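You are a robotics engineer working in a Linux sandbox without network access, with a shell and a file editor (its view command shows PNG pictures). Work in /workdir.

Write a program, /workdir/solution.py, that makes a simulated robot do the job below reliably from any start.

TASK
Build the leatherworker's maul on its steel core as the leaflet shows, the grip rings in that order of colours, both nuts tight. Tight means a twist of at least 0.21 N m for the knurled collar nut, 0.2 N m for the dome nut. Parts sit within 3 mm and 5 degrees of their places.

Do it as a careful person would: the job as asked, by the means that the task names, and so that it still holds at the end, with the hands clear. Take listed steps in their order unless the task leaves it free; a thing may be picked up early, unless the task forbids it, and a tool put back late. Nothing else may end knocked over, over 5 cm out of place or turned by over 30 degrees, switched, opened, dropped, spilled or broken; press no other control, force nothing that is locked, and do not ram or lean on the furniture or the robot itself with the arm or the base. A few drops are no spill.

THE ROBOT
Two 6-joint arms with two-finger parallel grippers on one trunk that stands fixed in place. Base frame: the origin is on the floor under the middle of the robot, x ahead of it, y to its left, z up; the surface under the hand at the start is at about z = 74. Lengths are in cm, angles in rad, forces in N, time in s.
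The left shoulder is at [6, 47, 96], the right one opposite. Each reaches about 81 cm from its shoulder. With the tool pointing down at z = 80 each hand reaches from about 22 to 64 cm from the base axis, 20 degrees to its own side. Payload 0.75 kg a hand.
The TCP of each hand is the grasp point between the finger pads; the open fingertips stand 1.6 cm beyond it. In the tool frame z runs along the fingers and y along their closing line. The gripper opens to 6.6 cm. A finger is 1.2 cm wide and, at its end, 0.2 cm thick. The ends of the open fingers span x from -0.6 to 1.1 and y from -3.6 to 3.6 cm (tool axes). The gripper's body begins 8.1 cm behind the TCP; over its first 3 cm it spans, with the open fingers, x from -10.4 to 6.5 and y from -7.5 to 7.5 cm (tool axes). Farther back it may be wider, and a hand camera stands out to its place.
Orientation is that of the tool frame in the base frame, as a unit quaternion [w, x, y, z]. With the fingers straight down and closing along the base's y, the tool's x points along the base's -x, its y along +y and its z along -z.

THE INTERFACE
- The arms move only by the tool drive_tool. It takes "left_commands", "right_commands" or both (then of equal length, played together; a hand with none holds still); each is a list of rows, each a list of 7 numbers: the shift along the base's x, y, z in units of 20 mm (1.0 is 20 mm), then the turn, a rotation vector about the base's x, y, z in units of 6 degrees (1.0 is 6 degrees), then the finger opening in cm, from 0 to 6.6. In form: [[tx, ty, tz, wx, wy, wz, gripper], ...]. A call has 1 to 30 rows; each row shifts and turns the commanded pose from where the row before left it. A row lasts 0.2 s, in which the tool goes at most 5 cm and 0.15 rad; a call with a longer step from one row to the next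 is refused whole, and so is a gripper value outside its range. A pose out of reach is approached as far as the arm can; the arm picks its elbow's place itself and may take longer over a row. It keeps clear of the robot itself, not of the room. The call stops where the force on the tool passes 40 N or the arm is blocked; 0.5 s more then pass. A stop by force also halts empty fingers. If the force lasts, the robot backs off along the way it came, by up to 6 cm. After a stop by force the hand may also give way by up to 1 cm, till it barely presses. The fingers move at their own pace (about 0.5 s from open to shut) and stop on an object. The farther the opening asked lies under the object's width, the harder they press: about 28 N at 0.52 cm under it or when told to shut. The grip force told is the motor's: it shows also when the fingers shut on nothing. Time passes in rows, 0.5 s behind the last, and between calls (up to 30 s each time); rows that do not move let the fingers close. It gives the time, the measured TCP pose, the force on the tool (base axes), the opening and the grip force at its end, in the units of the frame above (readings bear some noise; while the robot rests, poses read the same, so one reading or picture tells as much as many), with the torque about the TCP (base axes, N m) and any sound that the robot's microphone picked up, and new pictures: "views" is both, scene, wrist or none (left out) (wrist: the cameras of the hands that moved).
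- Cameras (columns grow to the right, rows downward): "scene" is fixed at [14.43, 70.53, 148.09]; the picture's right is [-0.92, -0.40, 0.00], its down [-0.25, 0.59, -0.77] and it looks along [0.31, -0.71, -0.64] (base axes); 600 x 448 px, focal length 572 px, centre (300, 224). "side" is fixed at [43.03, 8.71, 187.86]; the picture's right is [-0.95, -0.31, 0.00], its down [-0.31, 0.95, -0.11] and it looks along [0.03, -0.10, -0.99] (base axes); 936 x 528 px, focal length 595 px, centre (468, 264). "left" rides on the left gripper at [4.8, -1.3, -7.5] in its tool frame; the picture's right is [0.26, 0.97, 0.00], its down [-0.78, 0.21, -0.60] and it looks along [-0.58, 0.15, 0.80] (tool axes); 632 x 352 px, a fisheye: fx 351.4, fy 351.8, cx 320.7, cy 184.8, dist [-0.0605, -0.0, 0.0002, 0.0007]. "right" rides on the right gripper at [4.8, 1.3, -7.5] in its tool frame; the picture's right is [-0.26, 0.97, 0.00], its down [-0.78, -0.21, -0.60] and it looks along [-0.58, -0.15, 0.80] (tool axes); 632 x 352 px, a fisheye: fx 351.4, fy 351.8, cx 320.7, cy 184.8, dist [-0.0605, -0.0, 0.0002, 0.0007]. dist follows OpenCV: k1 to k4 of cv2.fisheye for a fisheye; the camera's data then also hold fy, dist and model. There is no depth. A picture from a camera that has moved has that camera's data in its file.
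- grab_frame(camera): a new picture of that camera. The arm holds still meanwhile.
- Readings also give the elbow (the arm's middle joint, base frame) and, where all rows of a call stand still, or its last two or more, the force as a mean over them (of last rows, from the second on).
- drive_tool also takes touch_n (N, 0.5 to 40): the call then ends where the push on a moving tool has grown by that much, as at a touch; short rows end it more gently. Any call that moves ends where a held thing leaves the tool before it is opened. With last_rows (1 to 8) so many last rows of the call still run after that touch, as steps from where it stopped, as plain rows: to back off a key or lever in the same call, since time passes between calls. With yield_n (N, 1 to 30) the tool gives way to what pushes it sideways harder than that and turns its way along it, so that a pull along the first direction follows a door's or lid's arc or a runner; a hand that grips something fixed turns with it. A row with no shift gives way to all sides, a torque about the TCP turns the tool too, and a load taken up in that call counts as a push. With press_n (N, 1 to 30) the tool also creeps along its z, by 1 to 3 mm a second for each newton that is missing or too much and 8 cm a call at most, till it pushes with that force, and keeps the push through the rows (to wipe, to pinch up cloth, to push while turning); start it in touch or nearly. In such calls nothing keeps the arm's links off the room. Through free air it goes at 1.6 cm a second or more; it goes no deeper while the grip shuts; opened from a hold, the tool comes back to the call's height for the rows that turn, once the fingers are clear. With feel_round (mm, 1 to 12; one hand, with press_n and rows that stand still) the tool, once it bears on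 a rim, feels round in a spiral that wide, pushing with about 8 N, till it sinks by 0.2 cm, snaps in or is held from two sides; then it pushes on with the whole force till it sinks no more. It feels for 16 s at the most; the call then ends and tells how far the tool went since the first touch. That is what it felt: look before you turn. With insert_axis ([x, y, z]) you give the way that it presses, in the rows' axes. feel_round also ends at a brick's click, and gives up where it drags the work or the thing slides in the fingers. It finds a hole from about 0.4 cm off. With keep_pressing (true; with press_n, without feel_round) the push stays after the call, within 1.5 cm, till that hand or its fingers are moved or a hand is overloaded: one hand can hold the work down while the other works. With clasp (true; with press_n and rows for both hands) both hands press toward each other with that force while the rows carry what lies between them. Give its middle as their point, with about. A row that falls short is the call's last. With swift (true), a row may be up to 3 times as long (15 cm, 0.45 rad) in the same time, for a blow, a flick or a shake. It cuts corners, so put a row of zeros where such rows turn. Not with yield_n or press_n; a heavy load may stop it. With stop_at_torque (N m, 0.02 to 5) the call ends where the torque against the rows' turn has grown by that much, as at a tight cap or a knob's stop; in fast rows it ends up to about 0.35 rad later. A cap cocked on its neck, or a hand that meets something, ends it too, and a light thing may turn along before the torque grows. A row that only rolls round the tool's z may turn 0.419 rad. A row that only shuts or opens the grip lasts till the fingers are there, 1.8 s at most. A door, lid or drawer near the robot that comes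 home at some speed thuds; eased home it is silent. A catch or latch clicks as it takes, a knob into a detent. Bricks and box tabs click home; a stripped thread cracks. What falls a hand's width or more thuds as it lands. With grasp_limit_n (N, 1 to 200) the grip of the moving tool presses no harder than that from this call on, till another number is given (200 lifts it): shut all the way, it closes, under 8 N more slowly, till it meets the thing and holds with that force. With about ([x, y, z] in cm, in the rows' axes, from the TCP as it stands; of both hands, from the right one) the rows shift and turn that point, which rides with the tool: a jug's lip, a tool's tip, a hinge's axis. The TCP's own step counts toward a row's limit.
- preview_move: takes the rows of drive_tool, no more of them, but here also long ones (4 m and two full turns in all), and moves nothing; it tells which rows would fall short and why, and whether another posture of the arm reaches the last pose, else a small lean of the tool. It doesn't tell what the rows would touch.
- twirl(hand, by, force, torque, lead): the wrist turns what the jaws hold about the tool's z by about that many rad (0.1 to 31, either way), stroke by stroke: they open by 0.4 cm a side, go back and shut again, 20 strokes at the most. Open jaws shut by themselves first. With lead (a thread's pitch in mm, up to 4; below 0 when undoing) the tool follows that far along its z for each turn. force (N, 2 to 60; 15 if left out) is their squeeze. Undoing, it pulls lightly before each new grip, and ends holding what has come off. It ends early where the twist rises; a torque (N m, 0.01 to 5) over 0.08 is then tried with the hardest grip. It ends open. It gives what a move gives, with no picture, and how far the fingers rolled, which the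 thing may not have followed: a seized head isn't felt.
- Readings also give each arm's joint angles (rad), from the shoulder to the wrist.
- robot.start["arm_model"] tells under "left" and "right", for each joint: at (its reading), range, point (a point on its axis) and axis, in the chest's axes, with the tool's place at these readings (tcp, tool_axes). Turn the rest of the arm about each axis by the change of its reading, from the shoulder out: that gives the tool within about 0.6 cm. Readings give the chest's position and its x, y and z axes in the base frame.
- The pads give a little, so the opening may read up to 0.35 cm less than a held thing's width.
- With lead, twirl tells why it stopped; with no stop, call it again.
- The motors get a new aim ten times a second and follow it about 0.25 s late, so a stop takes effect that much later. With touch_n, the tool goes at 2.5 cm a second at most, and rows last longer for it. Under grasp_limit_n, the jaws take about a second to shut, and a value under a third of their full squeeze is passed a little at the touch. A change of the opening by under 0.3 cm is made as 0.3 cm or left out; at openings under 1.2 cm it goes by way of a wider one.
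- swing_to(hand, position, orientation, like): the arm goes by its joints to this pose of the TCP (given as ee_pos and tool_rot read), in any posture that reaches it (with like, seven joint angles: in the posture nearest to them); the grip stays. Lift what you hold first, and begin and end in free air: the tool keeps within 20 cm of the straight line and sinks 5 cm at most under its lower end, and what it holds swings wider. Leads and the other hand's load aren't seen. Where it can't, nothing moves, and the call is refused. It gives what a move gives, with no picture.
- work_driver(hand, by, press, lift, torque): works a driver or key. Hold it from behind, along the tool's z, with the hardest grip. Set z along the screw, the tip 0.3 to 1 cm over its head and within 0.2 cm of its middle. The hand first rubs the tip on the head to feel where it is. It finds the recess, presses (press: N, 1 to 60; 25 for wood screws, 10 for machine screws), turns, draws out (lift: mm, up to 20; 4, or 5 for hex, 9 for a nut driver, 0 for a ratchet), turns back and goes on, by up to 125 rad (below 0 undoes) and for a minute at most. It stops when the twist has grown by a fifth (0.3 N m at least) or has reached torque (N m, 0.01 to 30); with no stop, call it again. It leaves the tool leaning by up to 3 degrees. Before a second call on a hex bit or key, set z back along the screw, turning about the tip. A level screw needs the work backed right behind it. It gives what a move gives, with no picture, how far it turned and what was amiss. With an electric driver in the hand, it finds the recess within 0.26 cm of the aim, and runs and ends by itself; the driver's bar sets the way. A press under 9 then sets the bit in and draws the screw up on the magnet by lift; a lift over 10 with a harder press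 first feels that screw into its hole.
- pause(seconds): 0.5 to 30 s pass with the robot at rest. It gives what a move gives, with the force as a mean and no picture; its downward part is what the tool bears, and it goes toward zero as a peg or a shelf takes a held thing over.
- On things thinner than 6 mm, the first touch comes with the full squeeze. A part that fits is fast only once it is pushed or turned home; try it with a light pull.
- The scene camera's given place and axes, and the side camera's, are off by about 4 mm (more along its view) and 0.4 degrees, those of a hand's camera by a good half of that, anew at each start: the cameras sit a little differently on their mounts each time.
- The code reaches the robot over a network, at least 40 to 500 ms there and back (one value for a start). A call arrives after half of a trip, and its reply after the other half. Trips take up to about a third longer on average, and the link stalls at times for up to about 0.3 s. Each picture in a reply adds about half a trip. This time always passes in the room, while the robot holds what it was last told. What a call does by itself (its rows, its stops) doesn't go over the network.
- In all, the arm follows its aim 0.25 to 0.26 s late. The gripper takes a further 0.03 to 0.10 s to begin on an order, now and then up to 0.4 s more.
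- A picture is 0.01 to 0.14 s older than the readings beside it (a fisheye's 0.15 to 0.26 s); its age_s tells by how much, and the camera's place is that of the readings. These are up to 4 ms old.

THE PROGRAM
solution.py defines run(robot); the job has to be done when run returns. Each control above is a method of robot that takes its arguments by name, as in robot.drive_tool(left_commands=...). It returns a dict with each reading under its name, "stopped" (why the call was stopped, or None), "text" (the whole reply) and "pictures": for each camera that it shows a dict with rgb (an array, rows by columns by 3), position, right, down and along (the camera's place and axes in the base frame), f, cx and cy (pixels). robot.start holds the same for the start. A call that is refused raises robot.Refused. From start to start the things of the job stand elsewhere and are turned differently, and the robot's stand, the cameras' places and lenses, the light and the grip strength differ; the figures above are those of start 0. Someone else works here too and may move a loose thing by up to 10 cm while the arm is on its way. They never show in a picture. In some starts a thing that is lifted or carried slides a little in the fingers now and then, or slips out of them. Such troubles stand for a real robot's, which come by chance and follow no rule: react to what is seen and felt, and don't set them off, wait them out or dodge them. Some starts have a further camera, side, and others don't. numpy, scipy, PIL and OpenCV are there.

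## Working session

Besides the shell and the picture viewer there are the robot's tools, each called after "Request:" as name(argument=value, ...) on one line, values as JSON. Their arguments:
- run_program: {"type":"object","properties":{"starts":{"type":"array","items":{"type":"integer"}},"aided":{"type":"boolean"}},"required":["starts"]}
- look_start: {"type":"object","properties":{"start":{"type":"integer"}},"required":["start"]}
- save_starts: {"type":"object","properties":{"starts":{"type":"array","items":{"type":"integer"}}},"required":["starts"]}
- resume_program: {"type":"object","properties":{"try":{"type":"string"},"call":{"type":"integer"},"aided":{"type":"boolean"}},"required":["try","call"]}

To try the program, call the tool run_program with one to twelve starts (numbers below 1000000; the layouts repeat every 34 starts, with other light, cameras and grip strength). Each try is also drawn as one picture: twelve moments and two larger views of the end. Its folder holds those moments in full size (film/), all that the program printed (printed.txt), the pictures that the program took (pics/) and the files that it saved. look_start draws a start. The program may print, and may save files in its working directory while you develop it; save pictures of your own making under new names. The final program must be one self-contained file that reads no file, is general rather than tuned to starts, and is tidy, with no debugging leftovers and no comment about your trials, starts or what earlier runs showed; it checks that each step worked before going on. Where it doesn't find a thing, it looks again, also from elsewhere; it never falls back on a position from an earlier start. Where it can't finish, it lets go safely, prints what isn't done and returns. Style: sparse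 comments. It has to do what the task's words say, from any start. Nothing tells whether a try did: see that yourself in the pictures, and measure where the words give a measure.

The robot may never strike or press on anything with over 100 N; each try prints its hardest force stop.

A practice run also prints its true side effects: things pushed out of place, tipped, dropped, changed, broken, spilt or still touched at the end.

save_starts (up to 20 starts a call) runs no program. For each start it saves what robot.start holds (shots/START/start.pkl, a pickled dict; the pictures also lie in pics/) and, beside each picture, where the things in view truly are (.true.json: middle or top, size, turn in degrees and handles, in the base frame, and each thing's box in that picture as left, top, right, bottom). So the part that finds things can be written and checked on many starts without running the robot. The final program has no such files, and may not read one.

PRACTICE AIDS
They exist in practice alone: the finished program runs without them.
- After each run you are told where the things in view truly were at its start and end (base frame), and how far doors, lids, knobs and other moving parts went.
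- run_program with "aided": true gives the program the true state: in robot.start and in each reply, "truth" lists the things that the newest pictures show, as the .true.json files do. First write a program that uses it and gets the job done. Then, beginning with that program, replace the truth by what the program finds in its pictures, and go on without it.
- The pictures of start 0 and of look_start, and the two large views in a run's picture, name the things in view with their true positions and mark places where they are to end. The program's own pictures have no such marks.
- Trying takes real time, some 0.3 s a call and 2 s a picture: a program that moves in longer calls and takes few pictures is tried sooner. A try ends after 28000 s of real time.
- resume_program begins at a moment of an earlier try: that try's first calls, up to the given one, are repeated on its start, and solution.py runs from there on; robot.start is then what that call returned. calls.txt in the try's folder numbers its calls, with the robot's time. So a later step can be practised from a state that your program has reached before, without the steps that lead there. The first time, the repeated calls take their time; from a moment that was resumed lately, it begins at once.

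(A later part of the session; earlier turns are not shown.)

```bash
cd /workdir; cat src/job.py
```

```text
SURVEY = [((24, 40, 100), 0, -5), ((40, 42, 101), -25, -15), ((52, 40, 101), -75, 0), ((38, 22, 102), 5, -12),
          ((33, 7, 101), -10, 0), ((24, 18, 98), -50, 10), ((30, 14, 92), 35, 5), ((31, 33, 90), -35, 20)]
RINGS = [KINDS[colour + " ring"] for colour in "black brown beige red beige red beige brown black".split()]
ORDER = [HEAD, PLATE, COLLAR, *RINGS, KINDS["pommel"], DOME]
TWIST, PAD_FRICTION, CREEP, LEG = 0.34, 0.0052, {COLLAR: 0.03, DOME: 0.09}, 3


class Nut:
    """A nut on the core: how the fingers turn it, the torque of its free run leg by leg, and the strokes it has resisted.

    On its seat it follows the fingers until they slide, and then creeps on by a share with each slow stroke.
    """

    def __init__(self, planner, kind, foot):
        self.kind, self.foot, self.seat = kind, foot, planner.world.seat
        self.lift, self.slip, self.felt = 0.0, 0.0, []
        self.grip, self.yaws, self.posture = planner.sweep(kind, foot, self.seat)
        self.idle = [[] for _ in self.yaws[1::LEG]]
        log("sweep", np.degrees(self.grip.tilt), np.degrees(self.yaws[[0, -1]]))

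    def height(self):
        return max(self.foot, self.seat) + self.lift

    def tight(self):
        if len(self.felt) < 7:
            return False
        slip = np.clip(np.median(self.felt) + 0.06, 0.65 * self.slip, self.slip)
        return slip * (1 + CREEP[self.kind] * (len(self.felt) - 2)) >= TWIST or len(self.felt) >= 22


class Job:
    def __init__(self, robot):
        self.robot, self.world = robot, World()
        self.arms = [Arm(robot, "left"), Arm(robot, "right")]
        self.stands = {name: Stand() for name in ("scene", "side") if name in robot.start["pictures"]}
        self.planner = self.builder = None
        self.todo, self.offered, self.nut = list(ORDER), False, None

    def picture(self, name, mount):
        return View(self.robot.grab_frame(camera=name)["pictures"][name], mount)

    def look(self, arm):
        return self.picture(arm.name, arm)

    def go(self, arm, q, **options):
        """Take the hand to these joint positions by a free way."""
        for _ in range(0 if q is None else 3):
            path = [q]
            if self.planner:
                path = Room(self.world).route(arm, q, max(arm.width, arm.grip), arm.held and arm.held.solid())
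            stopped = arm.travel(path, **options)
            if stopped:
                raise Mishap(f"the {arm.name} arm was stopped: {stopped}")
            if np.linalg.norm(arm.forward(q)[0] - arm.pose()[0]) < 1.5 and abs(arm.q - q).max() < 0.6:
                return
            log("  again", arm.q, q)
        raise Mishap(f"the {arm.name} arm doesn't get where it is sent")

    def line(self, arm, p, R, pace=0.5, **options):
        """Move the tool straight to a pose. Gives why it stopped, or None."""
        p0, R0 = arm.pose()
        turn, path, q = rotvec(R @ R0.T), [], arm.q
        for t in np.linspace(0, 1, int(max(np.linalg.norm(p - p0) / 1.2, np.linalg.norm(turn) / 0.06)) + 2)[1:]:
            q = arm.solve(p0 + t * (p - p0), rot(t * turn) @ R0, q)
            if q is None:
                raise Mishap(f"a place is out of the {arm.name} arm's reach")
            path.append(q)
        return arm.follow(path, pace, **options)

    def shift(self, arm, d, **options):
        p, R = arm.pose()
        return self.line(arm, p + d, R, **options)

    def park(self, arm):
        home = arm.solve(np.array([22, 2 + 50 * arm.side, 104.0]), tool(0, 0))
        if abs(arm.q - home).max() > 0.1:
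            self.go(arm, home)

    def park_both(self):
        for arm in self.arms:
            self.park(arm)

    def clear_for(self, arm):
        self.park(self.arms[arm is self.arms[0]])

    def survey(self, shift=(0, 0, 0)):
        self.park_both()
        views = [self.picture(name, stand) for name, stand in self.stands.items()]
        for arm in self.arms:
            self.clear_for(arm)
            for (x, y, z), yaw, tilt in SURVEY:
                R = tool(np.radians(yaw * arm.side), np.radians(tilt))
                self.go(arm, arm.solve(np.add([x, y * arm.side, z], shift), R), still=2)
                views.append(self.look(arm))
            if not self.planner and not arm.find_pads(views[-len(SURVEY):]):
                raise Mishap(f"the {arm.name} hand's fingertips aren't found in its pictures")
        return views

    def find_bench(self):
        """Find board, core and leaflet, and with them the errors of the arms and cameras."""
        world = self.world
        for shift in ((0, 0, 0), (-2, 0, 3), (2, 0, 3)):
            try:
                world.views += self.survey(shift)
                world.calibrate(self.arms)
                world.find_core()
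                return world.find_leaflet()
            except Mishap as mishap:
                log("MISHAP", traceback.format_exc(limit=-2))
                reason = mishap
        raise reason

    def get_bearings(self):
        """Survey the table, measure the core's tip from close by, and find the parts."""
        world = self.world
        for arm in self.arms:
            p, R = arm.pose()
            self.go(arm, arm.solve(np.r_[p[:2], max(p[2], 104)], R))
            self.park(arm)
        self.find_bench()
        self.planner = Planner(world, self.arms)
        arm = self.builder = self.planner.builder
        self.clear_for(arm)
        for yaw, tilt in ((0.7, 45), (0.2, 30), (-0.2, 50), (-0.7, 35)):
            p, R = self.planner.on_core(Grip(PLATE, np.radians(tilt)), CORE_TOP + 1, yaw)
            q = arm.solve(p - 5 * unit(R[:, 2] * [1, 1, 0]), R)
            if strain(q) < 2:
                self.go(arm, q, still=2)
                view = self.look(arm)
                world.views.append(view)
                for span in (0.4, 0.15):
                    world.sight_core(view, span)
                    world.sight_board(view, 25 * span)
                    world.adjust(rounds=2)
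                log("tipview", world.core.points(CORE_TOP * UP), view.wobble.x * 100)
                show(view, "tip")
        keep("survey", self)
        world.take_stock(world.views, self.todo)
        log("core", world.core.x[:3], np.degrees(world.core.x[3:]), world.leaflet, [a.pad_shift for a in self.arms])
        world.views = []

    def search(self):
        """Look over the whole table anew, and from closer by if the next part isn't seen."""
        world, kind = self.world, self.todo[0]
        views = self.survey()
        world.take_stock(views, self.todo)
        for x in (34, 50, 66):
            if not any(part.kind is kind for part in world.parts):
                for y in (-50, -30, -10, 10, 30):
                    arm, P = self.arms[y < 0], np.array([x, y, BOARD])
                    stances = self.planner.stances(arm, P, (24, 32))
                    if stances:
                        self.clear_for(arm)
                        self.go(arm, min(stances, key=first)[1], still=2)
                        views.append(self.look(arm))
                world.take_stock(views, self.todo)

    def locate(self, arm, part, near):
        """A close look at a part; more of them, from other sides, unless it plainly stands as thought."""
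        kind, views = part.kind, []
        stances = self.planner.stances(arm, part.centre, np.array([15, 19, 24, 30, 36]) + kind.half)
        if not stances:
            raise Mishap(f"the {kind.name} can't be looked at")
        arm.grip = OPEN
        for count in (1, 2, 3):
            def cost(stance):
                sight = unit(stance[2] - part.centre)
                apart = min([np.linalg.norm(sight - unit(v.cam.c - part.centre)) for v in views], default=1)
                return stance[0] + 0.4 * abs(stance[1] - near).max() - 4 * min(apart, 0.55)
            self.go(arm, min(stances, key=cost)[1], still=2)
            views.append(self.look(arm))
            fit = part
            if count > 1:
                fit, rests = fit_part(views, kind, part.centre, part.axis), self.world.identify(part.centre, views, [kind])
                log("  free", fit.axis, fit.score)
                fit = max(rests + [fit], key=lambda f: f.score / (1 if f in rests else 1.1))
                log("identify", kind.name, arm.name, fit.centre, fit.axis, fit.score, [(f.axis.round(1).tolist(), float(round(f.score, 2))) for f in rests])
                show(views, "ident", fit)
            if abs(fit.axis[2]) > 0.985 and (count > 1 or kind is not DOME or part.sure):
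                fits = [self.world.refind(fit, view) for view in views]
                fit = max(fits, key=lambda f: f.score + 0.1 * (f is fits[0]))
                log("locate", kind.name, arm.name, fit.centre - part.centre, fit.score)
                show(views[fits.index(fit)], "pick", fit)
            if fit is not part and (fit.score > 0.42 or count > 1 and fit.score < 0.15):
                break
        if fit.score < 0.27:
            self.world.parts.remove(part)
            raise Mishap(f"the {kind.name} isn't where it was")
        part.centre, part.axis, part.sure = fit.centre, fit.axis, True

    def hover(self, arm, p, R):
        self.go(arm, arm.solve(p + 3.5 * UP, R, arm.solve(p, R)), still=2)

    def pick(self, arm, part, grip, frame):
        p, R = grip.on(part.centre, frame)
        arm.grip = grip.width
        self.hover(arm, p, R)
        self.line(arm, p + 0.4 * UP, R, touch_n=TOUCH)
        arm.settle(p, R, (0.12, 0.12, 0.1), 0.03, 6, touch_n=TOUCH)
        miss = arm.pose()[0] - p
        log(" at", miss, arm.force, np.degrees(grip.tilt), grip.centre @ grip.R.T, arm.q)
        if np.linalg.norm(miss / [0.6, 0.6, 0.45]) > 1:
            raise Mishap(f"the fingers don't get round the {part.kind.name}")
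        arm.set_grip(0)
        log(" width", arm.width, arm.pose()[0] - p, arm.squeeze)
        if abs(arm.misfit(part.kind)) > 0.35:
            raise Mishap(f"the {part.kind.name} isn't between the fingers")
        self.world.parts.remove(part)
        arm.held, grip.centre[1] = grip, 0
        self.line(arm, p + 3.5 * UP, R, still=2)
        self.inspect(arm, self.look(arm))

    def inspect(self, arm, view):
        """Measure how the part sits in the fingers, where it may have slid."""
        held, kind, (p, R) = arm.held, arm.held.kind, arm.pose()
        if abs(arm.misfit(kind)) > 0.8:
            raise Mishap(f"the {kind.name} has slipped out")
        centre, best = p + R @ held.centre, None
        for reach, turn in ((9, 0), (36, 0), (36, 0.25), (36, -0.25), (45, 0.5), (45, -0.5))[:2 if kind is DOME else None]:
            axis = R @ ry(turn) @ held.axis
            start = slide(view, kind, centre, axis, reach)
            fit = fit_part([view], kind, start, axis, 3 * np.eye(3), 0.03 if kind is DOME else 0.1, anchor=centre)
            if not best or fit.score > max(best.score + (0.12 if turn else 0.04), 0.42 if turn else 0.3):
                best = fit
            if best.score > 0.85 * held.score:
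                break
        show(view, "held", best)
        log(" held", ((best.centre - p) @ R - held.centre) @ held.R.T, np.degrees(np.cross(held.axis, best.axis @ R)), best.score, arm.width, reach, turn)
        if best.score < 0.12:
            raise Mishap(f"the {kind.name} isn't seen in the fingers")
        if best.score > 0.3:
            held.centre, held.axis, held.score = (best.centre - p) @ R, best.axis @ R, best.score

    def seat_of(self, kind):
        return self.world.seat + sum(2 * other.half for other in self.todo[:self.todo.index(kind)])

    def set_down(self, arm):
        kind = arm.held.kind
        put = self.planner.puts(arm, arm.held, self.seat_of(kind)) or self.planner.puts(arm, arm.held, None)
        if not put:
            raise Trouble(f"there is no place to set the {kind.name} down")
        part, frame = put
        self.hover(arm, *arm.held.on(part.centre, frame))
        self.inspect(arm, self.look(arm))
        p, R = arm.held.on(part.centre + 0.08 * UP, frame)
        self.line(arm, p + 0.3 * UP, R, touch_n=TOUCH)
        arm.settle(p, R, (0.5, 0.5, 0.08), 0.05, 4, touch_n=TOUCH)
        log(" put", part.centre, arm.pose()[0] - p, arm.force)
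        miss = arm.pose()[0] - p
        if miss[2] > 0.5 or np.linalg.norm(miss) > 1.5:
            raise Mishap(f"the {kind.name} doesn't get down to its place")
        part.centre[:2] += miss[:2]
        self.release(arm)
        self.shift(arm, 3.5 * UP)
        self.world.parts.append(part)
        part.sure = True
        return part

    def release(self, arm):
        held, arm.held = arm.held, None
        arm.set_grip(max(min(arm.width + 1.3, OPEN), 2 * held.kind.radius + 0.9))

    def take(self, parts, direct=True):
        """Pick up the handiest of these parts. Gives the arm, and whether the part can go on the core as it is held."""
        choices = [(*self.planner.step(part, self.seat_of(part.kind), direct), part) for part in parts]
        _, arm, grip, frame, ready, part = min(choices, key=first)
        for _ in range(3):
            log("fetch", part.kind.name, part.centre, part.axis, arm and arm.name, ready, min(choices, key=first)[0], self.builder.reply["clock"])
            eye = arm or min(self.arms, key=lambda a: np.linalg.norm(a.shoulder - part.centre))
            self.clear_for(eye)
            self.locate(eye, part, eye.solve(*grip.on(part.centre, frame)) if arm else eye.q)
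            _, arm, grip, frame, ready = self.planner.step(part, self.seat_of(part.kind), direct, eye)
            if arm is eye:
                self.pick(arm, part, grip, frame)
                return arm, ready
            if not arm:
                break
        return None, False

    def fetch(self, kind):
        """Get a part into the builder's hand; one that it can't take as it lies is first set down for it."""
        for _ in range(6):
            parts = [part for part in self.world.parts if part.kind is kind]
            if not parts:
                raise Mishap(f"no {kind.name} is found")
            arm, ready = self.take(parts)
            if ready:
                return
            if not arm:
                near = [other for other in self.world.parts
                        if other.kind is not kind and np.linalg.norm(other.centre - parts[0].centre) < 9]
                arm = near and self.take(near, False)[0]
            if not arm:
                raise Mishap(f"no hand can get at the {kind.name}")
            self.set_down(arm)
        raise Mishap(f"the {kind.name} doesn't come to lie well")

    def make_room(self, again):
        """Move away first what the growing maul would put out of reach."""
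        world = self.world
        if again:
            self.search()
        for part in [part for part in world.parts if np.linalg.norm(part.centre - world.core.x[:3]) < 16]:
            loose, count = world.parts, len(ORDER) - 1 - ORDER[::-1].index(part.kind)
            world.parts = [other for other in loose if other.kind in ORDER[count:]]
            world.build_up(ORDER[:count])
< truncated lines 309-312 >
...), False)[0] < later - 1:
                arm = self.take([part], False)[0]
                if arm:
                    self.set_down(arm)

    def sight_tip(self, views):
        """The core has some play in its socket: find anew how it leans."""
        core = self.world.core
        core.guess, core.spread = core.x.copy(), np.array([0.02, 0.02, 1e-3, 0.004, 0.004, 1e-4])
        for span in (0.35, 0.12):
            good = [self.world.sight_core(view, span, max(self.world.seat + 0.2, CORE_TOP - 7)) for view in views]
            self.world.adjust(views, 2)
        log(" tip", np.array(good), core.points(CORE_TOP * UP), np.degrees(core.x - core.guess)[3:5])
        if self.world.stack and self.world.seat < CORE_TOP - 3.5 and max(good) < 0.1:
            raise Mishap("the core isn't seen in its place")

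    def held_foot(self, arm):
        """The middle of the held part's lower face, from the core's foot."""
        p, R = arm.pose()
        foot = p + R @ (arm.held.centre - arm.held.kind.half * arm.held.axis)
        return (foot - self.world.core.x[:3]) @ rot(self.world.core.x[3:])

    def sink(self, end):
        """Lower the held part by the shoulder alone, which keeps it over the tip."""
        arm = self.builder
        for _ in range(9):
            log("  sink", (self.held_foot(arm) - CORE_TOP * UP) @ rz(self.planner.bearing), arm.force @ rz(self.planner.bearing))
            if self.held_foot(arm)[2] < end or arm.force[2] > BEARING:
                break
            arm.nudge(np.array([0, 0.25 / -jacobian(arm.q)[2, 1], 0, 0, 0, 0]), touch_n=TOUCH)

    def engage(self, yaw):
        """Bring the held part's bore over the core's tip."""
        arm, held, planner = self.builder, self.builder.held, self.planner
        over = arm.solve(*planner.on_core(held, CORE_TOP + 1.5, yaw))
        sides = [arm.solve(*planner.on_core(held, CORE_TOP + 2.2, yaw + turn), over) for turn in (-0.7, 0.7)] + [over]
        self.go(arm, min(sides, key=lambda q: strain(q) + (0 if q is None else 2 * (q is over) + 0.2 * abs(q - arm.q).max())), still=2)
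        views = [self.look(arm)]
        self.inspect(arm, views[0])
        for offset in ((0, 0), (0.14, 0), (-0.14, 0), (0, 0.12), (0, -0.12), (0.28, 0), (-0.28, 0), (0, 0)):
            self.line(arm, *planner.on_core(held, CORE_TOP + 1.1, yaw), pace=0.8, still=2)
            views[1:] = [self.look(arm)]
            self.inspect(arm, views[1])
            self.sight_tip(views)
            p, R = planner.on_core(held, CORE_TOP + 0.5, yaw)
            arm.settle(p + rz(planner.bearing + yaw) @ [*offset, 0], R, (0.04, 0.04, 0.22), 0.015)
            log(" over", arm.pose()[0] - p, offset, np.degrees(yaw), arm.q)
            self.offered = True
            self.sink(CORE_TOP - 0.7)
            self.inspect(arm, self.look(arm))
            at = self.held_foot(arm) - CORE_TOP * UP
            log(" in", at, arm.force)
            if at[2] < (-0.13 if held.kind is DOME else -0.4) and np.linalg.norm(at[:2]) < 0.65:
                return
            self.shift(arm, 1.2 * UP)
        raise Mishap(f"the {held.kind.name} doesn't go onto the core")

    def lower(self, yaw, end):
        """Slide the held part down the core, with a little shift if it catches."""
        arm, held = self.builder, self.builder.held
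        for offset in ((0, 0, 0), (0.15, 0, 0), (-0.15, 0, 0), (0, 0.15, 0), (0, -0.15, 0)):
            start = self.held_foot(arm)[2]
            for foot in np.linspace(start, end + 0.5, int((start - end) / 5) + 2)[1:]:
                p, R = self.planner.on_core(held, foot, yaw)
                stopped = self.line(arm, p + offset, R, touch_n=25)
                log(" down", foot, stopped, arm.pose()[0] - p, arm.force)
                if stopped or arm.pose()[0][2] > p[2] + 1:
                    break
            self.inspect(arm, self.look(arm))
            if self.held_foot(arm)[2] < end + 1.2:
                arm.settle(*self.planner.on_core(held, end + 0.15, yaw), (0.15, 0.15, 0.12), 0.04, 4, touch_n=TOUCH)
            log(" end", self.held_foot(arm) - end * UP, arm.force)
            if self.held_foot(arm)[2] < end + 0.6:
                return
            self.shift(arm, 0.6 * UP)
        raise Mishap(f"the {held.kind.name} doesn't slide down the core")

    def start_nut(self, yaw):
        """Turn the held nut until its thread has caught."""
        arm, held = self.builder, self.builder.held
        yaws = yaw - np.radians(np.arange(0, 76, 7.5))
        path = self.planner.arc(held, self.held_foot(arm)[2], yaws, arm.q, held.kind.pitch)
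        arm.follow(list(takewhile(lambda q: strain(q) < 1, path[1:])), free=False)
        log(" start", len(path), self.held_foot(arm), arm.force, arm.torque)
        if self.held_foot(arm)[2] > CORE_TOP - 0.05:
            raise Mishap(f"the {held.kind.name}'s thread doesn't catch")

    def back_off(self, arm):
        p, R = arm.pose()
        ways = [up * UP - back * unit(R[:, 2] * [1, 1, 0]) for back in (4.5, 3.2, 2) for up in (1, 2.5, 0.2)]
        self.shift(arm, next((d for d in ways if arm.solve(p + d, R, arm.q) is not None), ways[0]), still=2)

    def foot_of(self, kind, foot, view):
        """How high up the core a part is seen that is thought to stand about so high, and how well."""
        core, fits = self.world.core, []
        axis = rot(core.x[3:])[:, 2]
        for height in foot + np.array([0, -0.2, 0.2]):
            centre = core.points((height + kind.half) * UP)
            fits.append(fit_part([view], kind, centre, axis, np.diag([8, 8, 0.3]), 0.002, (7, 5, 3, 2, 1.5)))
        fit = max(fits, key=lambda f: f.score + 0.03 * (f is fits[0]))
        show(view, "seat", fit)
        log(" foot", kind.name, foot, fit.centre - core.points((foot + kind.half) * UP), fit.score)
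        return (fit.centre - core.x[:3]) @ axis - kind.half, fit.score

    def find_on_core(self, kind, low, high, here=False):
        """The height between these two at which a part is seen on the core, from up to three sides; else None."""
        arm, planner = self.builder, self.planner
        self.clear_for(arm)
        for yaw in [None] * here + [0.6, -0.6, 0]:
            if yaw is not None:
                p, R = planner.on_core(Grip(kind, np.radians(55)), high, yaw)
                q = arm.solve(p + 1.5 * UP - 6 * unit(R[:, 2] * [1, 1, 0]), R)
                if q is None:
                    continue
                arm.grip = OPEN
                self.go(arm, q, still=2)
            view = self.look(arm)
            heights = np.linspace(low, high, int((high - low) / 0.45) + 1)
            foot, score = max((self.foot_of(kind, height, view) for height in heights), key=lambda f: f[1])
            if score > 0.25 and low - 0.25 < foot < high + 0.25:
                return foot
        return None

    def grasp_nut(self, nut):
        """Shut the fingers on a nut on the core, a little higher or lower where they meet something else."""
        arm = self.builder
        for _ in range(4):
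            p, R = self.planner.on_core(nut.grip, nut.height(), nut.yaws[0])
            arm.settle(p, R, (0.1, 0.1, 0.1), 0.04, 4)
            log("  grasp", nut.foot, nut.lift, arm.pose()[0] - p, arm.reply["clock"])
            if np.linalg.norm(arm.pose()[0] - p) < 0.3:
                arm.set_grip(0)
                if abs(arm.misfit(nut.kind)) < 0.25:
                    nut.slip = max(nut.slip, PAD_FRICTION * nut.kind.radius * arm.squeeze)
                    return
                log("  misfit", arm.width)
                nut.lift = np.clip(nut.lift + 0.1 * np.sign(arm.misfit(nut.kind)), -0.4, 0.4)
                arm.set_grip(nut.grip.width)
        raise Mishap(f"the fingers don't get round the {nut.kind.name} on the core")

    def turn(self, nut, path):
        """Turn the nut along these joint positions. Gives the torque against the turn."""
        if self.builder.follow(path, 1.5, free=False):
            raise Mishap(f"the turning of the {nut.kind.name} is stopped")
        return self.builder.torque[2]

    def run_down(self, nut):
        """A long stroke, in legs, since a nut that has stopped would roll out of the fingers. Gives whether it resists."""
        arm, near = self.builder, nut.foot < nut.seat + 0.35
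        path = self.planner.arc(nut.grip, nut.height(), nut.yaws, arm.q, nut.kind.pitch * (nut.foot > nut.seat))
        for k, idle in zip(range(1, len(path), LEG), nut.idle):
            torque = self.turn(nut, path[k:k + LEG])
            log("    leg", torque - np.median(idle or [0]))
            if arm.misfit(nut.kind) < -0.25 or near and idle and torque > np.median(idle) + 0.4 * nut.slip:
                log("    resists", arm.width)
                return True
            if len(idle) < 9:
                idle.append(torque)
        log("    run", arm.width, arm.force)
        nut.felt = []
        return False

    def pull_tight(self, nut):
        """A short, slow stroke. Gives the torque with which the nut resists it."""
        arm, torques = self.builder, []
        path = self.planner.arc(nut.grip, nut.height(), np.linspace(nut.yaws[0], nut.yaws[LEG], 46), arm.q)
        for k in range(1, len(path), 15):
            torques.append(self.turn(nut, path[k:k + 15]))
            if arm.misfit(nut.kind) < -0.2:
                break
        log("    slow", np.array(torques) - np.median(nut.idle[0]), arm.width, arm.force, nut.slip, len(nut.felt), sounds(arm), arm.pose()[0] - arm.forward(path[min(k + 14, len(path) - 1)])[0])
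        return np.mean(torques) - np.median(nut.idle[0] or torques)

    def tighten(self, nut):
        """Turn a nut down stroke by stroke, and on its seat until its twist is reckoned to be enough."""
        arm, planner, grip, kind = self.builder, self.planner, nut.grip, nut.kind
        p, R = planner.on_core(grip, nut.height(), nut.yaws[0])
        arm.grip = grip.width
        self.go(arm, arm.solve(p - 4 * R[:, 2], R, nut.posture))
        self.line(arm, p, R, still=2)
        slow, unseen = 2 * bool(nut.felt), 0
        for _ in range(int(9 / kind.pitch / np.ptp(nut.yaws)) + 50):
            if not slow:
                seen, score = self.foot_of(kind, nut.foot, self.look(arm))
                nut.foot += 0.3 * np.clip(seen - nut.foot, -0.2, 0.2) * (score > 0.25)
                unseen = (unseen + 1) * (score < 0.1)
                if unseen > 2:
                    raise Mishap(f"the {kind.name} isn't seen on the core")
            self.grasp_nut(nut)
            start = planner.yaw_of(arm)
            torque = self.pull_tight(nut) if slow else 0
            if torque > 0.3 * nut.slip:
                nut.foot, slow = nut.seat, 2
                nut.felt.append(torque)
            else:
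                slow = slow - 1 if slow else 2 * self.run_down(nut)
                nut.foot -= kind.pitch * (start - planner.yaw_of(arm)) / (2 * np.pi)
            arm.set_grip(grip.width)
            if nut.tight():
                return self.back_off(arm)
            back = nut.yaws[nut.yaws > planner.yaw_of(arm) + 0.05][::-1]
            if arm.follow(planner.arc(grip, nut.height(), back, arm.q), 2, still=2):
                raise Mishap(f"the hand catches on the {kind.name}")
        raise Trouble(f"the {kind.name} doesn't come tight")

    def check_last(self):
        for part in self.world.stack[-1:]:
            foot = self.world.seat - 2 * part.kind.half
            if self.find_on_core(part.kind, foot, foot) is None:
                raise Mishap(f"the {part.kind.name} is no longer seen in its place on the core")

    def mount(self, again):
        """Put the next part on the core. After a mishap it may be there already."""
        arm, kind, seat = self.builder, self.todo[0], self.world.seat
        end = {COLLAR: SHANK_TOP - 0.1, DOME: CORE_TOP - 0.25}.get(kind, seat)
        foot = self.find_on_core(kind, seat, end) if self.offered else None
        if foot is None:
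            if again:
                self.check_last()
                self.search()
            self.fetch(kind)
            yaw = self.planner.heading(arm.held, Room(self.world), end)[1]
            if yaw is None:
                raise Mishap(f"the {kind.name} can't be put on as it is held")
            self.engage(yaw)
            self.start_nut(yaw) if kind is DOME else self.lower(yaw, end)
            self.release(arm)
            self.back_off(arm)
            foot = self.find_on_core(kind, end, end, True)
        if foot is not None and kind.pitch:
            self.nut = self.nut or Nut(self.planner, kind, foot)
            self.nut.foot = foot
            self.tighten(self.nut)
            foot = self.find_on_core(kind, seat, seat, True)
            if foot is None:
                self.nut.felt = []
        if foot is None:
            raise Mishap(f"the {kind.name} isn't seen in its place")

    def recover(self):
        """Free the hands after a mishap."""
        for arm in self.arms:
            p = arm.pose()[0]
            at_core = np.linalg.norm((p - self.world.core.x[:3])[:2]) < 4 and p[2] < BOARD + CORE_TOP + 7
            holds = arm.held and abs(arm.misfit(arm.held.kind)) < 0.8
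            if holds and not (at_core and self.held_foot(arm)[2] < CORE_TOP - 0.13):
                self.shift(arm, 2 * UP)
                self.set_down(arm)
            elif at_core or p[2] < BOARD + 7:
                arm.held = None
                arm.set_grip(max(arm.grip, arm.width + 1.2))
                self.back_off(arm) if at_core else self.shift(arm, 4 * UP)
            arm.held, arm.grip = None, OPEN

    def persist(self, action):
        for attempt in range(6):
            try:
                if attempt:
                    self.recover()
                return action(attempt > 0)
            except Mishap as mishap:
                log("MISHAP", traceback.format_exc(limit=-2))
                reason = mishap
        raise reason

    def build(self):
        self.persist(self.make_room)
        for count in range(1, len(ORDER) + 1):
            self.offered, self.nut = False, None
            self.persist(self.mount)
            self.world.build_up(ORDER[:count])
            self.todo = ORDER[count:]
        self.persist(lambda again: self.park_both())

    def let_go(self):
        """Leave the hands empty and clear of the work, as far as they can be."""
        for _ in range(3 if self.planner else 0):
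            try:
                self.recover()
                return self.park_both()
            except (Trouble, self.robot.Refused) as trouble:
                print(f"While letting go: {trouble}.")


def run(robot):
    job = Job(robot)
    try:
        job.get_bearings()
        job.build()
    except Exception as trouble:
        log(traceback.format_exc())
        job.let_go()
        print(f"Stopped: {trouble}. Not done: {', '.join(kind.name for kind in job.todo) or 'parking the hands'}.")
    else:
        print("The maul is built and both nuts are tight.")
```

```bash
cd /workdir; ls runs/027_start207 runs/027_start207/pics | head -60; cat tmp/hook.py; cat tmp/t11.py; cat tmp/mont.py
```

```text
runs/027_start207:
calls.txt
d001_tip.jpg
d002_tip.jpg
d003_tip.jpg
d004_tip.jpg
d005_pick.jpg
d006_held.jpg
d007_held.jpg
d008_held.jpg
d009_held.jpg
d010_held.jpg
d011_seat.jpg
d012_pick.jpg
d013_held.jpg
d014_held.jpg
d015_held.jpg
d016_held.jpg
d017_held.jpg
d018_seat.jpg
d019_pick.jpg
d020_held.jpg
d021_held.jpg
d022_held.jpg
d023_held.jpg
d024_held.jpg
d025_seat.jpg
d026_seat.jpg
d027_seat.jpg
d028_seat.jpg
d029_seat.jpg
d030_seat.jpg
d031_seat.jpg
d032_seat.jpg
d033_seat.jpg
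d034_seat.jpg
d035_seat.jpg
d036_seat.jpg
d037_seat.jpg
d038_seat.jpg
d039_seat.jpg
d040_seat.jpg
d041_seat.jpg
d042_pick.jpg
d043_held.jpg
d044_held.jpg
d045_held.jpg
d046_held.jpg
d047_held.jpg
d048_seat.jpg
d049_pick.jpg
d050_held.jpg
d051_held.jpg
d052_held.jpg
d053_held.jpg
d054_held.jpg
d055_seat.jpg
d056_pick.jpg
d057_held.jpg
d058_held.jpg


import pickle, traceback
np.set_printoptions(precision=2, suppress=True, linewidth=200)
LOGF = []
LEGS = []
def log(*a):
    if a[0] == '    leg': return LEGS.append(round(float(a[1]), 2))
    if a[0] in ('    run', '    resists'): a = (a[0], np.array(LEGS), *a[1:]); LEGS.clear()
    if not LOGF: LOGF.extend([open('log.txt', 'w'), 0])
    print(*[round(float(x), 2) if isinstance(x, (float, np.floating)) else np.array(x) if isinstance(x, list) and x and isinstance(x[0], float) else x for x in a], file=LOGF[0], flush=True)
def show(view, tag, *fits):
    if isinstance(view, list): return [show(v, tag, *fits) for v in view]
    log_n = LOGF[1] = LOGF[1] + 1
    im = cv2.resize(view.rgb[:, :, ::-1], None, fx=2, fy=2, interpolation=cv2.INTER_CUBIC)
    def dots(uv, col):
        for u in uv:
            if abs(u).max() < 3000: cv2.circle(im, tuple(((u + .5) * 32 - 8).astype(int).tolist()), 16, col, -1, cv2.LINE_AA, 4)
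    for f in fits: dots(view.cam.project(outline(view.cam, f.kind, f.centre, f.axis)[0]), (0, 255, 0))
    for m, (l, uv, n, s) in view.sightings.items(): dots(view.cam.project(m.points(l)), (0, 0, 255))
    cv2.imwrite('d%03d_%s.jpg' % (log_n, tag), im, [1, 85])
    log('   [%d]' % log_n)
    pickle.dump(dict(n=log_n, tag=tag, grab=view.grab, truth=view.truth, R=view.cam.R, c=view.cam.c, white=view.white, pose=view.pose, fits=[(f.kind.name, f.centre, f.axis, f.score) for f in fits]), open('shown.pkl', 'ab'))
GRABS = [0]
import os, re, time
def sounds(arm): return [l for l in arm.reply['text'].split('\n') if re.search('sound|heard|microph', l.lower())]
def keep(tag, job):
    pickle.dump({'start': job.robot.start, 'shots': [(getattr(v.mount, 'name', 'scene' if v.size[0] == 600 else 'side'), v.q, dict(v.told.pic, rgb=v.rgb)) for v in job.world.views]}, open(tag + '.pkl', 'wb'))
def _picture(self, name, mount):
    r = self.robot.grab_frame(camera=name); v = View(r['pictures'][name], mount)
    T = v.truth = r.get('truth'); GRABS[0] += 1; v.grab = GRABS[0]; v.white = mount.white; v.pose = mount.pose() if name in ('left', 'right') else None
    if T and self.planner and name in ('left', 'right'):
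        T = T.get('things', T) if isinstance(T, dict) else T
        p = mount.pose()[0]
        try:
            T = [t for t in T if 'centre' in t and 'board' not in t['name']]
            log('      T', p, [(t['name'].split()[-1], t['centre'], t.get('tilt'), t.get('yaw')) for t in sorted(T, key=lambda t: np.linalg.norm(p - t['centre']))[:2]])
        except Exception as e: log('      T?', str(T)[:300])
    return v
Job.picture = _picture
exec(open('/workdir/tmp/dbg.py').read())
exec(open('/workdir/tmp/rebuild.py').read())
import re
def log(*a): pass
run_=sys.argv[1]
class R: start=pickle.load(open(f'/workdir/runs/{run_}/survey.pkl','rb'))['start']
job=rebuild(R,run_,0);W=job.world
for l in open(f'runs/{run_}/log.txt'):
    if l.startswith('core ['): break
    m=re.match(r'  stock True (.*?) \[(.*?)\] \[(.*?)\]',l)
    if m: W.parts.append(Fit(KINDS[m[1]],np.array(m[2].split(),float),unit(np.array(m[3].split(),float))))
pickle.dump(([(p.kind.name,p.centre,p.axis) for p in W.parts],W.core.x,W.board.x,W.leaflet,[(a.calib.x,a.pad_shift) for a in job.arms]),open(f'tmp/w_{run_}.pkl','wb'))
world=W
for part in [part for part in world.parts if np.linalg.norm(part.centre - world.core.x[:3]) < 16]:
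    loose, count = world.parts, len(ORDER) - 1 - ORDER[::-1].index(part.kind)
    world.parts = [other for other in loose if other.kind in ORDER[count:]]
    world.build_up(ORDER[:count])
    later = job.planner.step(part, world.seat)
    world.parts = loose
    world.build_up([])
    now=job.planner.step(part, job.seat_of(part.kind), False)
    print(part.kind.name,part.centre,'later',later[0],later[1] and later[1].name,later[2] and np.degrees(later[2].tilt),later[4],'now',now[0],now[1] and now[1].name,now[2] and np.degrees(now[2].tilt))
import sys,cv2,numpy as np,os
def mont(files,cols=2,scale=1.0,out='/workdir/tmp/a.png',crop=None):
    ims=[]
    for f in files:
        im=cv2.imread(f) if isinstance(f,str) else f
        if crop: im=im[crop[1]:crop[3],crop[0]:crop[2]]
        im=cv2.resize(im,None,fx=scale,fy=scale,interpolation=cv2.INTER_CUBIC if scale>1 else cv2.INTER_AREA)
        if isinstance(f,str): cv2.putText(im,os.path.basename(f)[:-4],(4,14),0,.5,(0,255,255),1)
        ims.append(im)
    h=max(i.shape[0] for i in ims);w=max(i.shape[1] for i in ims)
    ims=[cv2.copyMakeBorder(i,0,h-i.shape[0],0,w-i.shape[1],0) for i in ims]
    while len(ims)%cols: ims.append(ims[0]*0)
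    cv2.imwrite(out,np.vstack([np.hstack(ims[i:i+cols]) for i in range(0,len(ims),cols)]))
if __name__=='__main__':
    mont(sys.argv[3:],int(sys.argv[1]),float(sys.argv[2]))
```

```bash
cd /workdir; ls runs/027_start207 | grep -v "^d0"; ls runs/027_start207/pics | head -30; cat tmp/rebuild.py; cat tmp/dbg.py; python3 tmp/mont.py 2 1 $(ls runs/027_start207/pics/* | grep png | head -12)
```

```text
calls.txt
film
film.png
log.txt
pics
printed.txt
shown.pkl
solution.py
survey.pkl
000_left.json
000_left.png
000_right.json
000_right.png
000_scene.json
000_scene.png
000_side.json
000_side.png
006_scene.json
006_scene.png
007_side.json
007_side.png
009_left.json
009_left.png
012_left.json
012_left.png
014_left.json
014_left.png
017_left.json
017_left.png
019_left.json
019_left.png
021_left.json
021_left.png
024_left.json
024_left.png
026_left.json
026_left.png
030_right.json
030_right.png

def rebuild(robot, run, done):
    d = pickle.load(open(f'/workdir/runs/{run}/survey.pkl', 'rb'))
    pads = [l for l in open(f'/workdir/runs/{run}/log.txt') if l.startswith('core')][0]
    pads = [np.array(eval(x)) for x in re.findall(r'array\((\[.*?\])\)', pads)]
    now = robot.start
    class F: start = d['start']
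    job = Job(F); job.robot = robot
    arms = {a.name: a for a in job.arms}; W = job.world
    for n, q, pic in d['shots']:
        if q is not None: arms[n].q = q
        W.views.append(View(pic, arms.get(n) or job.stands[n]))
    for a, s in zip(job.arms, pads): a.pad_shift = s; a.robot = robot
    W.calibrate(job.arms); W.find_core(); W.find_leaflet()
    W.views = []
    for a in job.arms:
        a.read(now); a.aim = a.read_pose; a.q_aim = a.q.copy(); a.grip = float(np.clip(a.width, 0, 6.6))
    job.planner = Planner(W, job.arms); job.builder = job.planner.builder
    W.build_up(ORDER[:done]); job.todo = ORDER[done:]
    log('core', W.core.points(CORE_TOP * UP))
    return job

def true_now(job, *names):
    T = job.robot.grab_frame(camera='right').get('truth'); T = T.get('things', T) if isinstance(T, dict) else T
    return [(t['centre'], t.get('tilt'), t.get('yaw')) for n in names for t in T if n in t['name']]
import sys,pickle,json,glob,os,time
sys.path.insert(0,'/workdir/tmp')
for f in ('kin','vis','arm','world','find','plan','job'):
    if os.path.exists(f'/workdir/src/{f}.py'): exec(compile(open(f'/workdir/src/{f}.py').read(),f'/workdir/src/{f}.py','exec'))
from mont import mont
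from tab import things
rad=np.radians
np.set_printoptions(precision=2,suppress=True,linewidth=190)
def loadpic(f):
    p=json.load(open(f[:-4]+'.json'));p={k:(np.array(v) if isinstance(v,list) else v) for k,v in p.items()};p['rgb']=cv2.imread(f)[:,:,::-1].copy();return p
def dots(im,uv,col=(0,255,0),s=1,r=8):
    for u in np.reshape(uv,(-1,2)):
        if abs(u).max()<3000: cv2.circle(im,tuple(((u+.5)*s*16-8).astype(int).tolist()),r,col,-1,cv2.LINE_AA,4)
def draw(im,cam,kind,c,a,col=(0,255,0),s=1):
    P,n,b=outline(cam,kind,np.array(c,float),a); dots(im,cam.project(P),col,s,max(8,int(5*s)))
def tkinds(t):
    n=t['name']
    if 'ring' in n: return {3.0:['black ring'],3.2:['brown ring'],3.4:['red ring','beige ring']}.get(t['size'][0],[])
    return {'maul head':['head'],'head plate':['plate'],'brass pommel':['pommel'],'knurled collar nut':['collar nut'],'dome nut':['dome nut']}.get(n,[])
class Fake:
    def __init__(s,start): s.start=start
def survey(path,use=('scene','side','left','right')):
    d=pickle.load(open(path,'rb'));rb=Fake(d['start']);arms={n:Arm(rb,n) for n in('left','right')};W=World()
    for n,q,pic in d['shots']:
        if n not in use: continue
        if q is not None: arms[n].q=q
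        W.views.append(View(pic,arms.get(n) or Stand()))
    return W,arms
```

```bash
cd /workdir; cd runs/027_start207/pics; python3 /workdir/tmp/mont.py 2 1 006_scene.png 007_side.png 009_left.png 012_left.png 014_left.png 017_left.png 019_left.png 021_left.png 024_left.png 026_left.png
```

```text
(no output)
```

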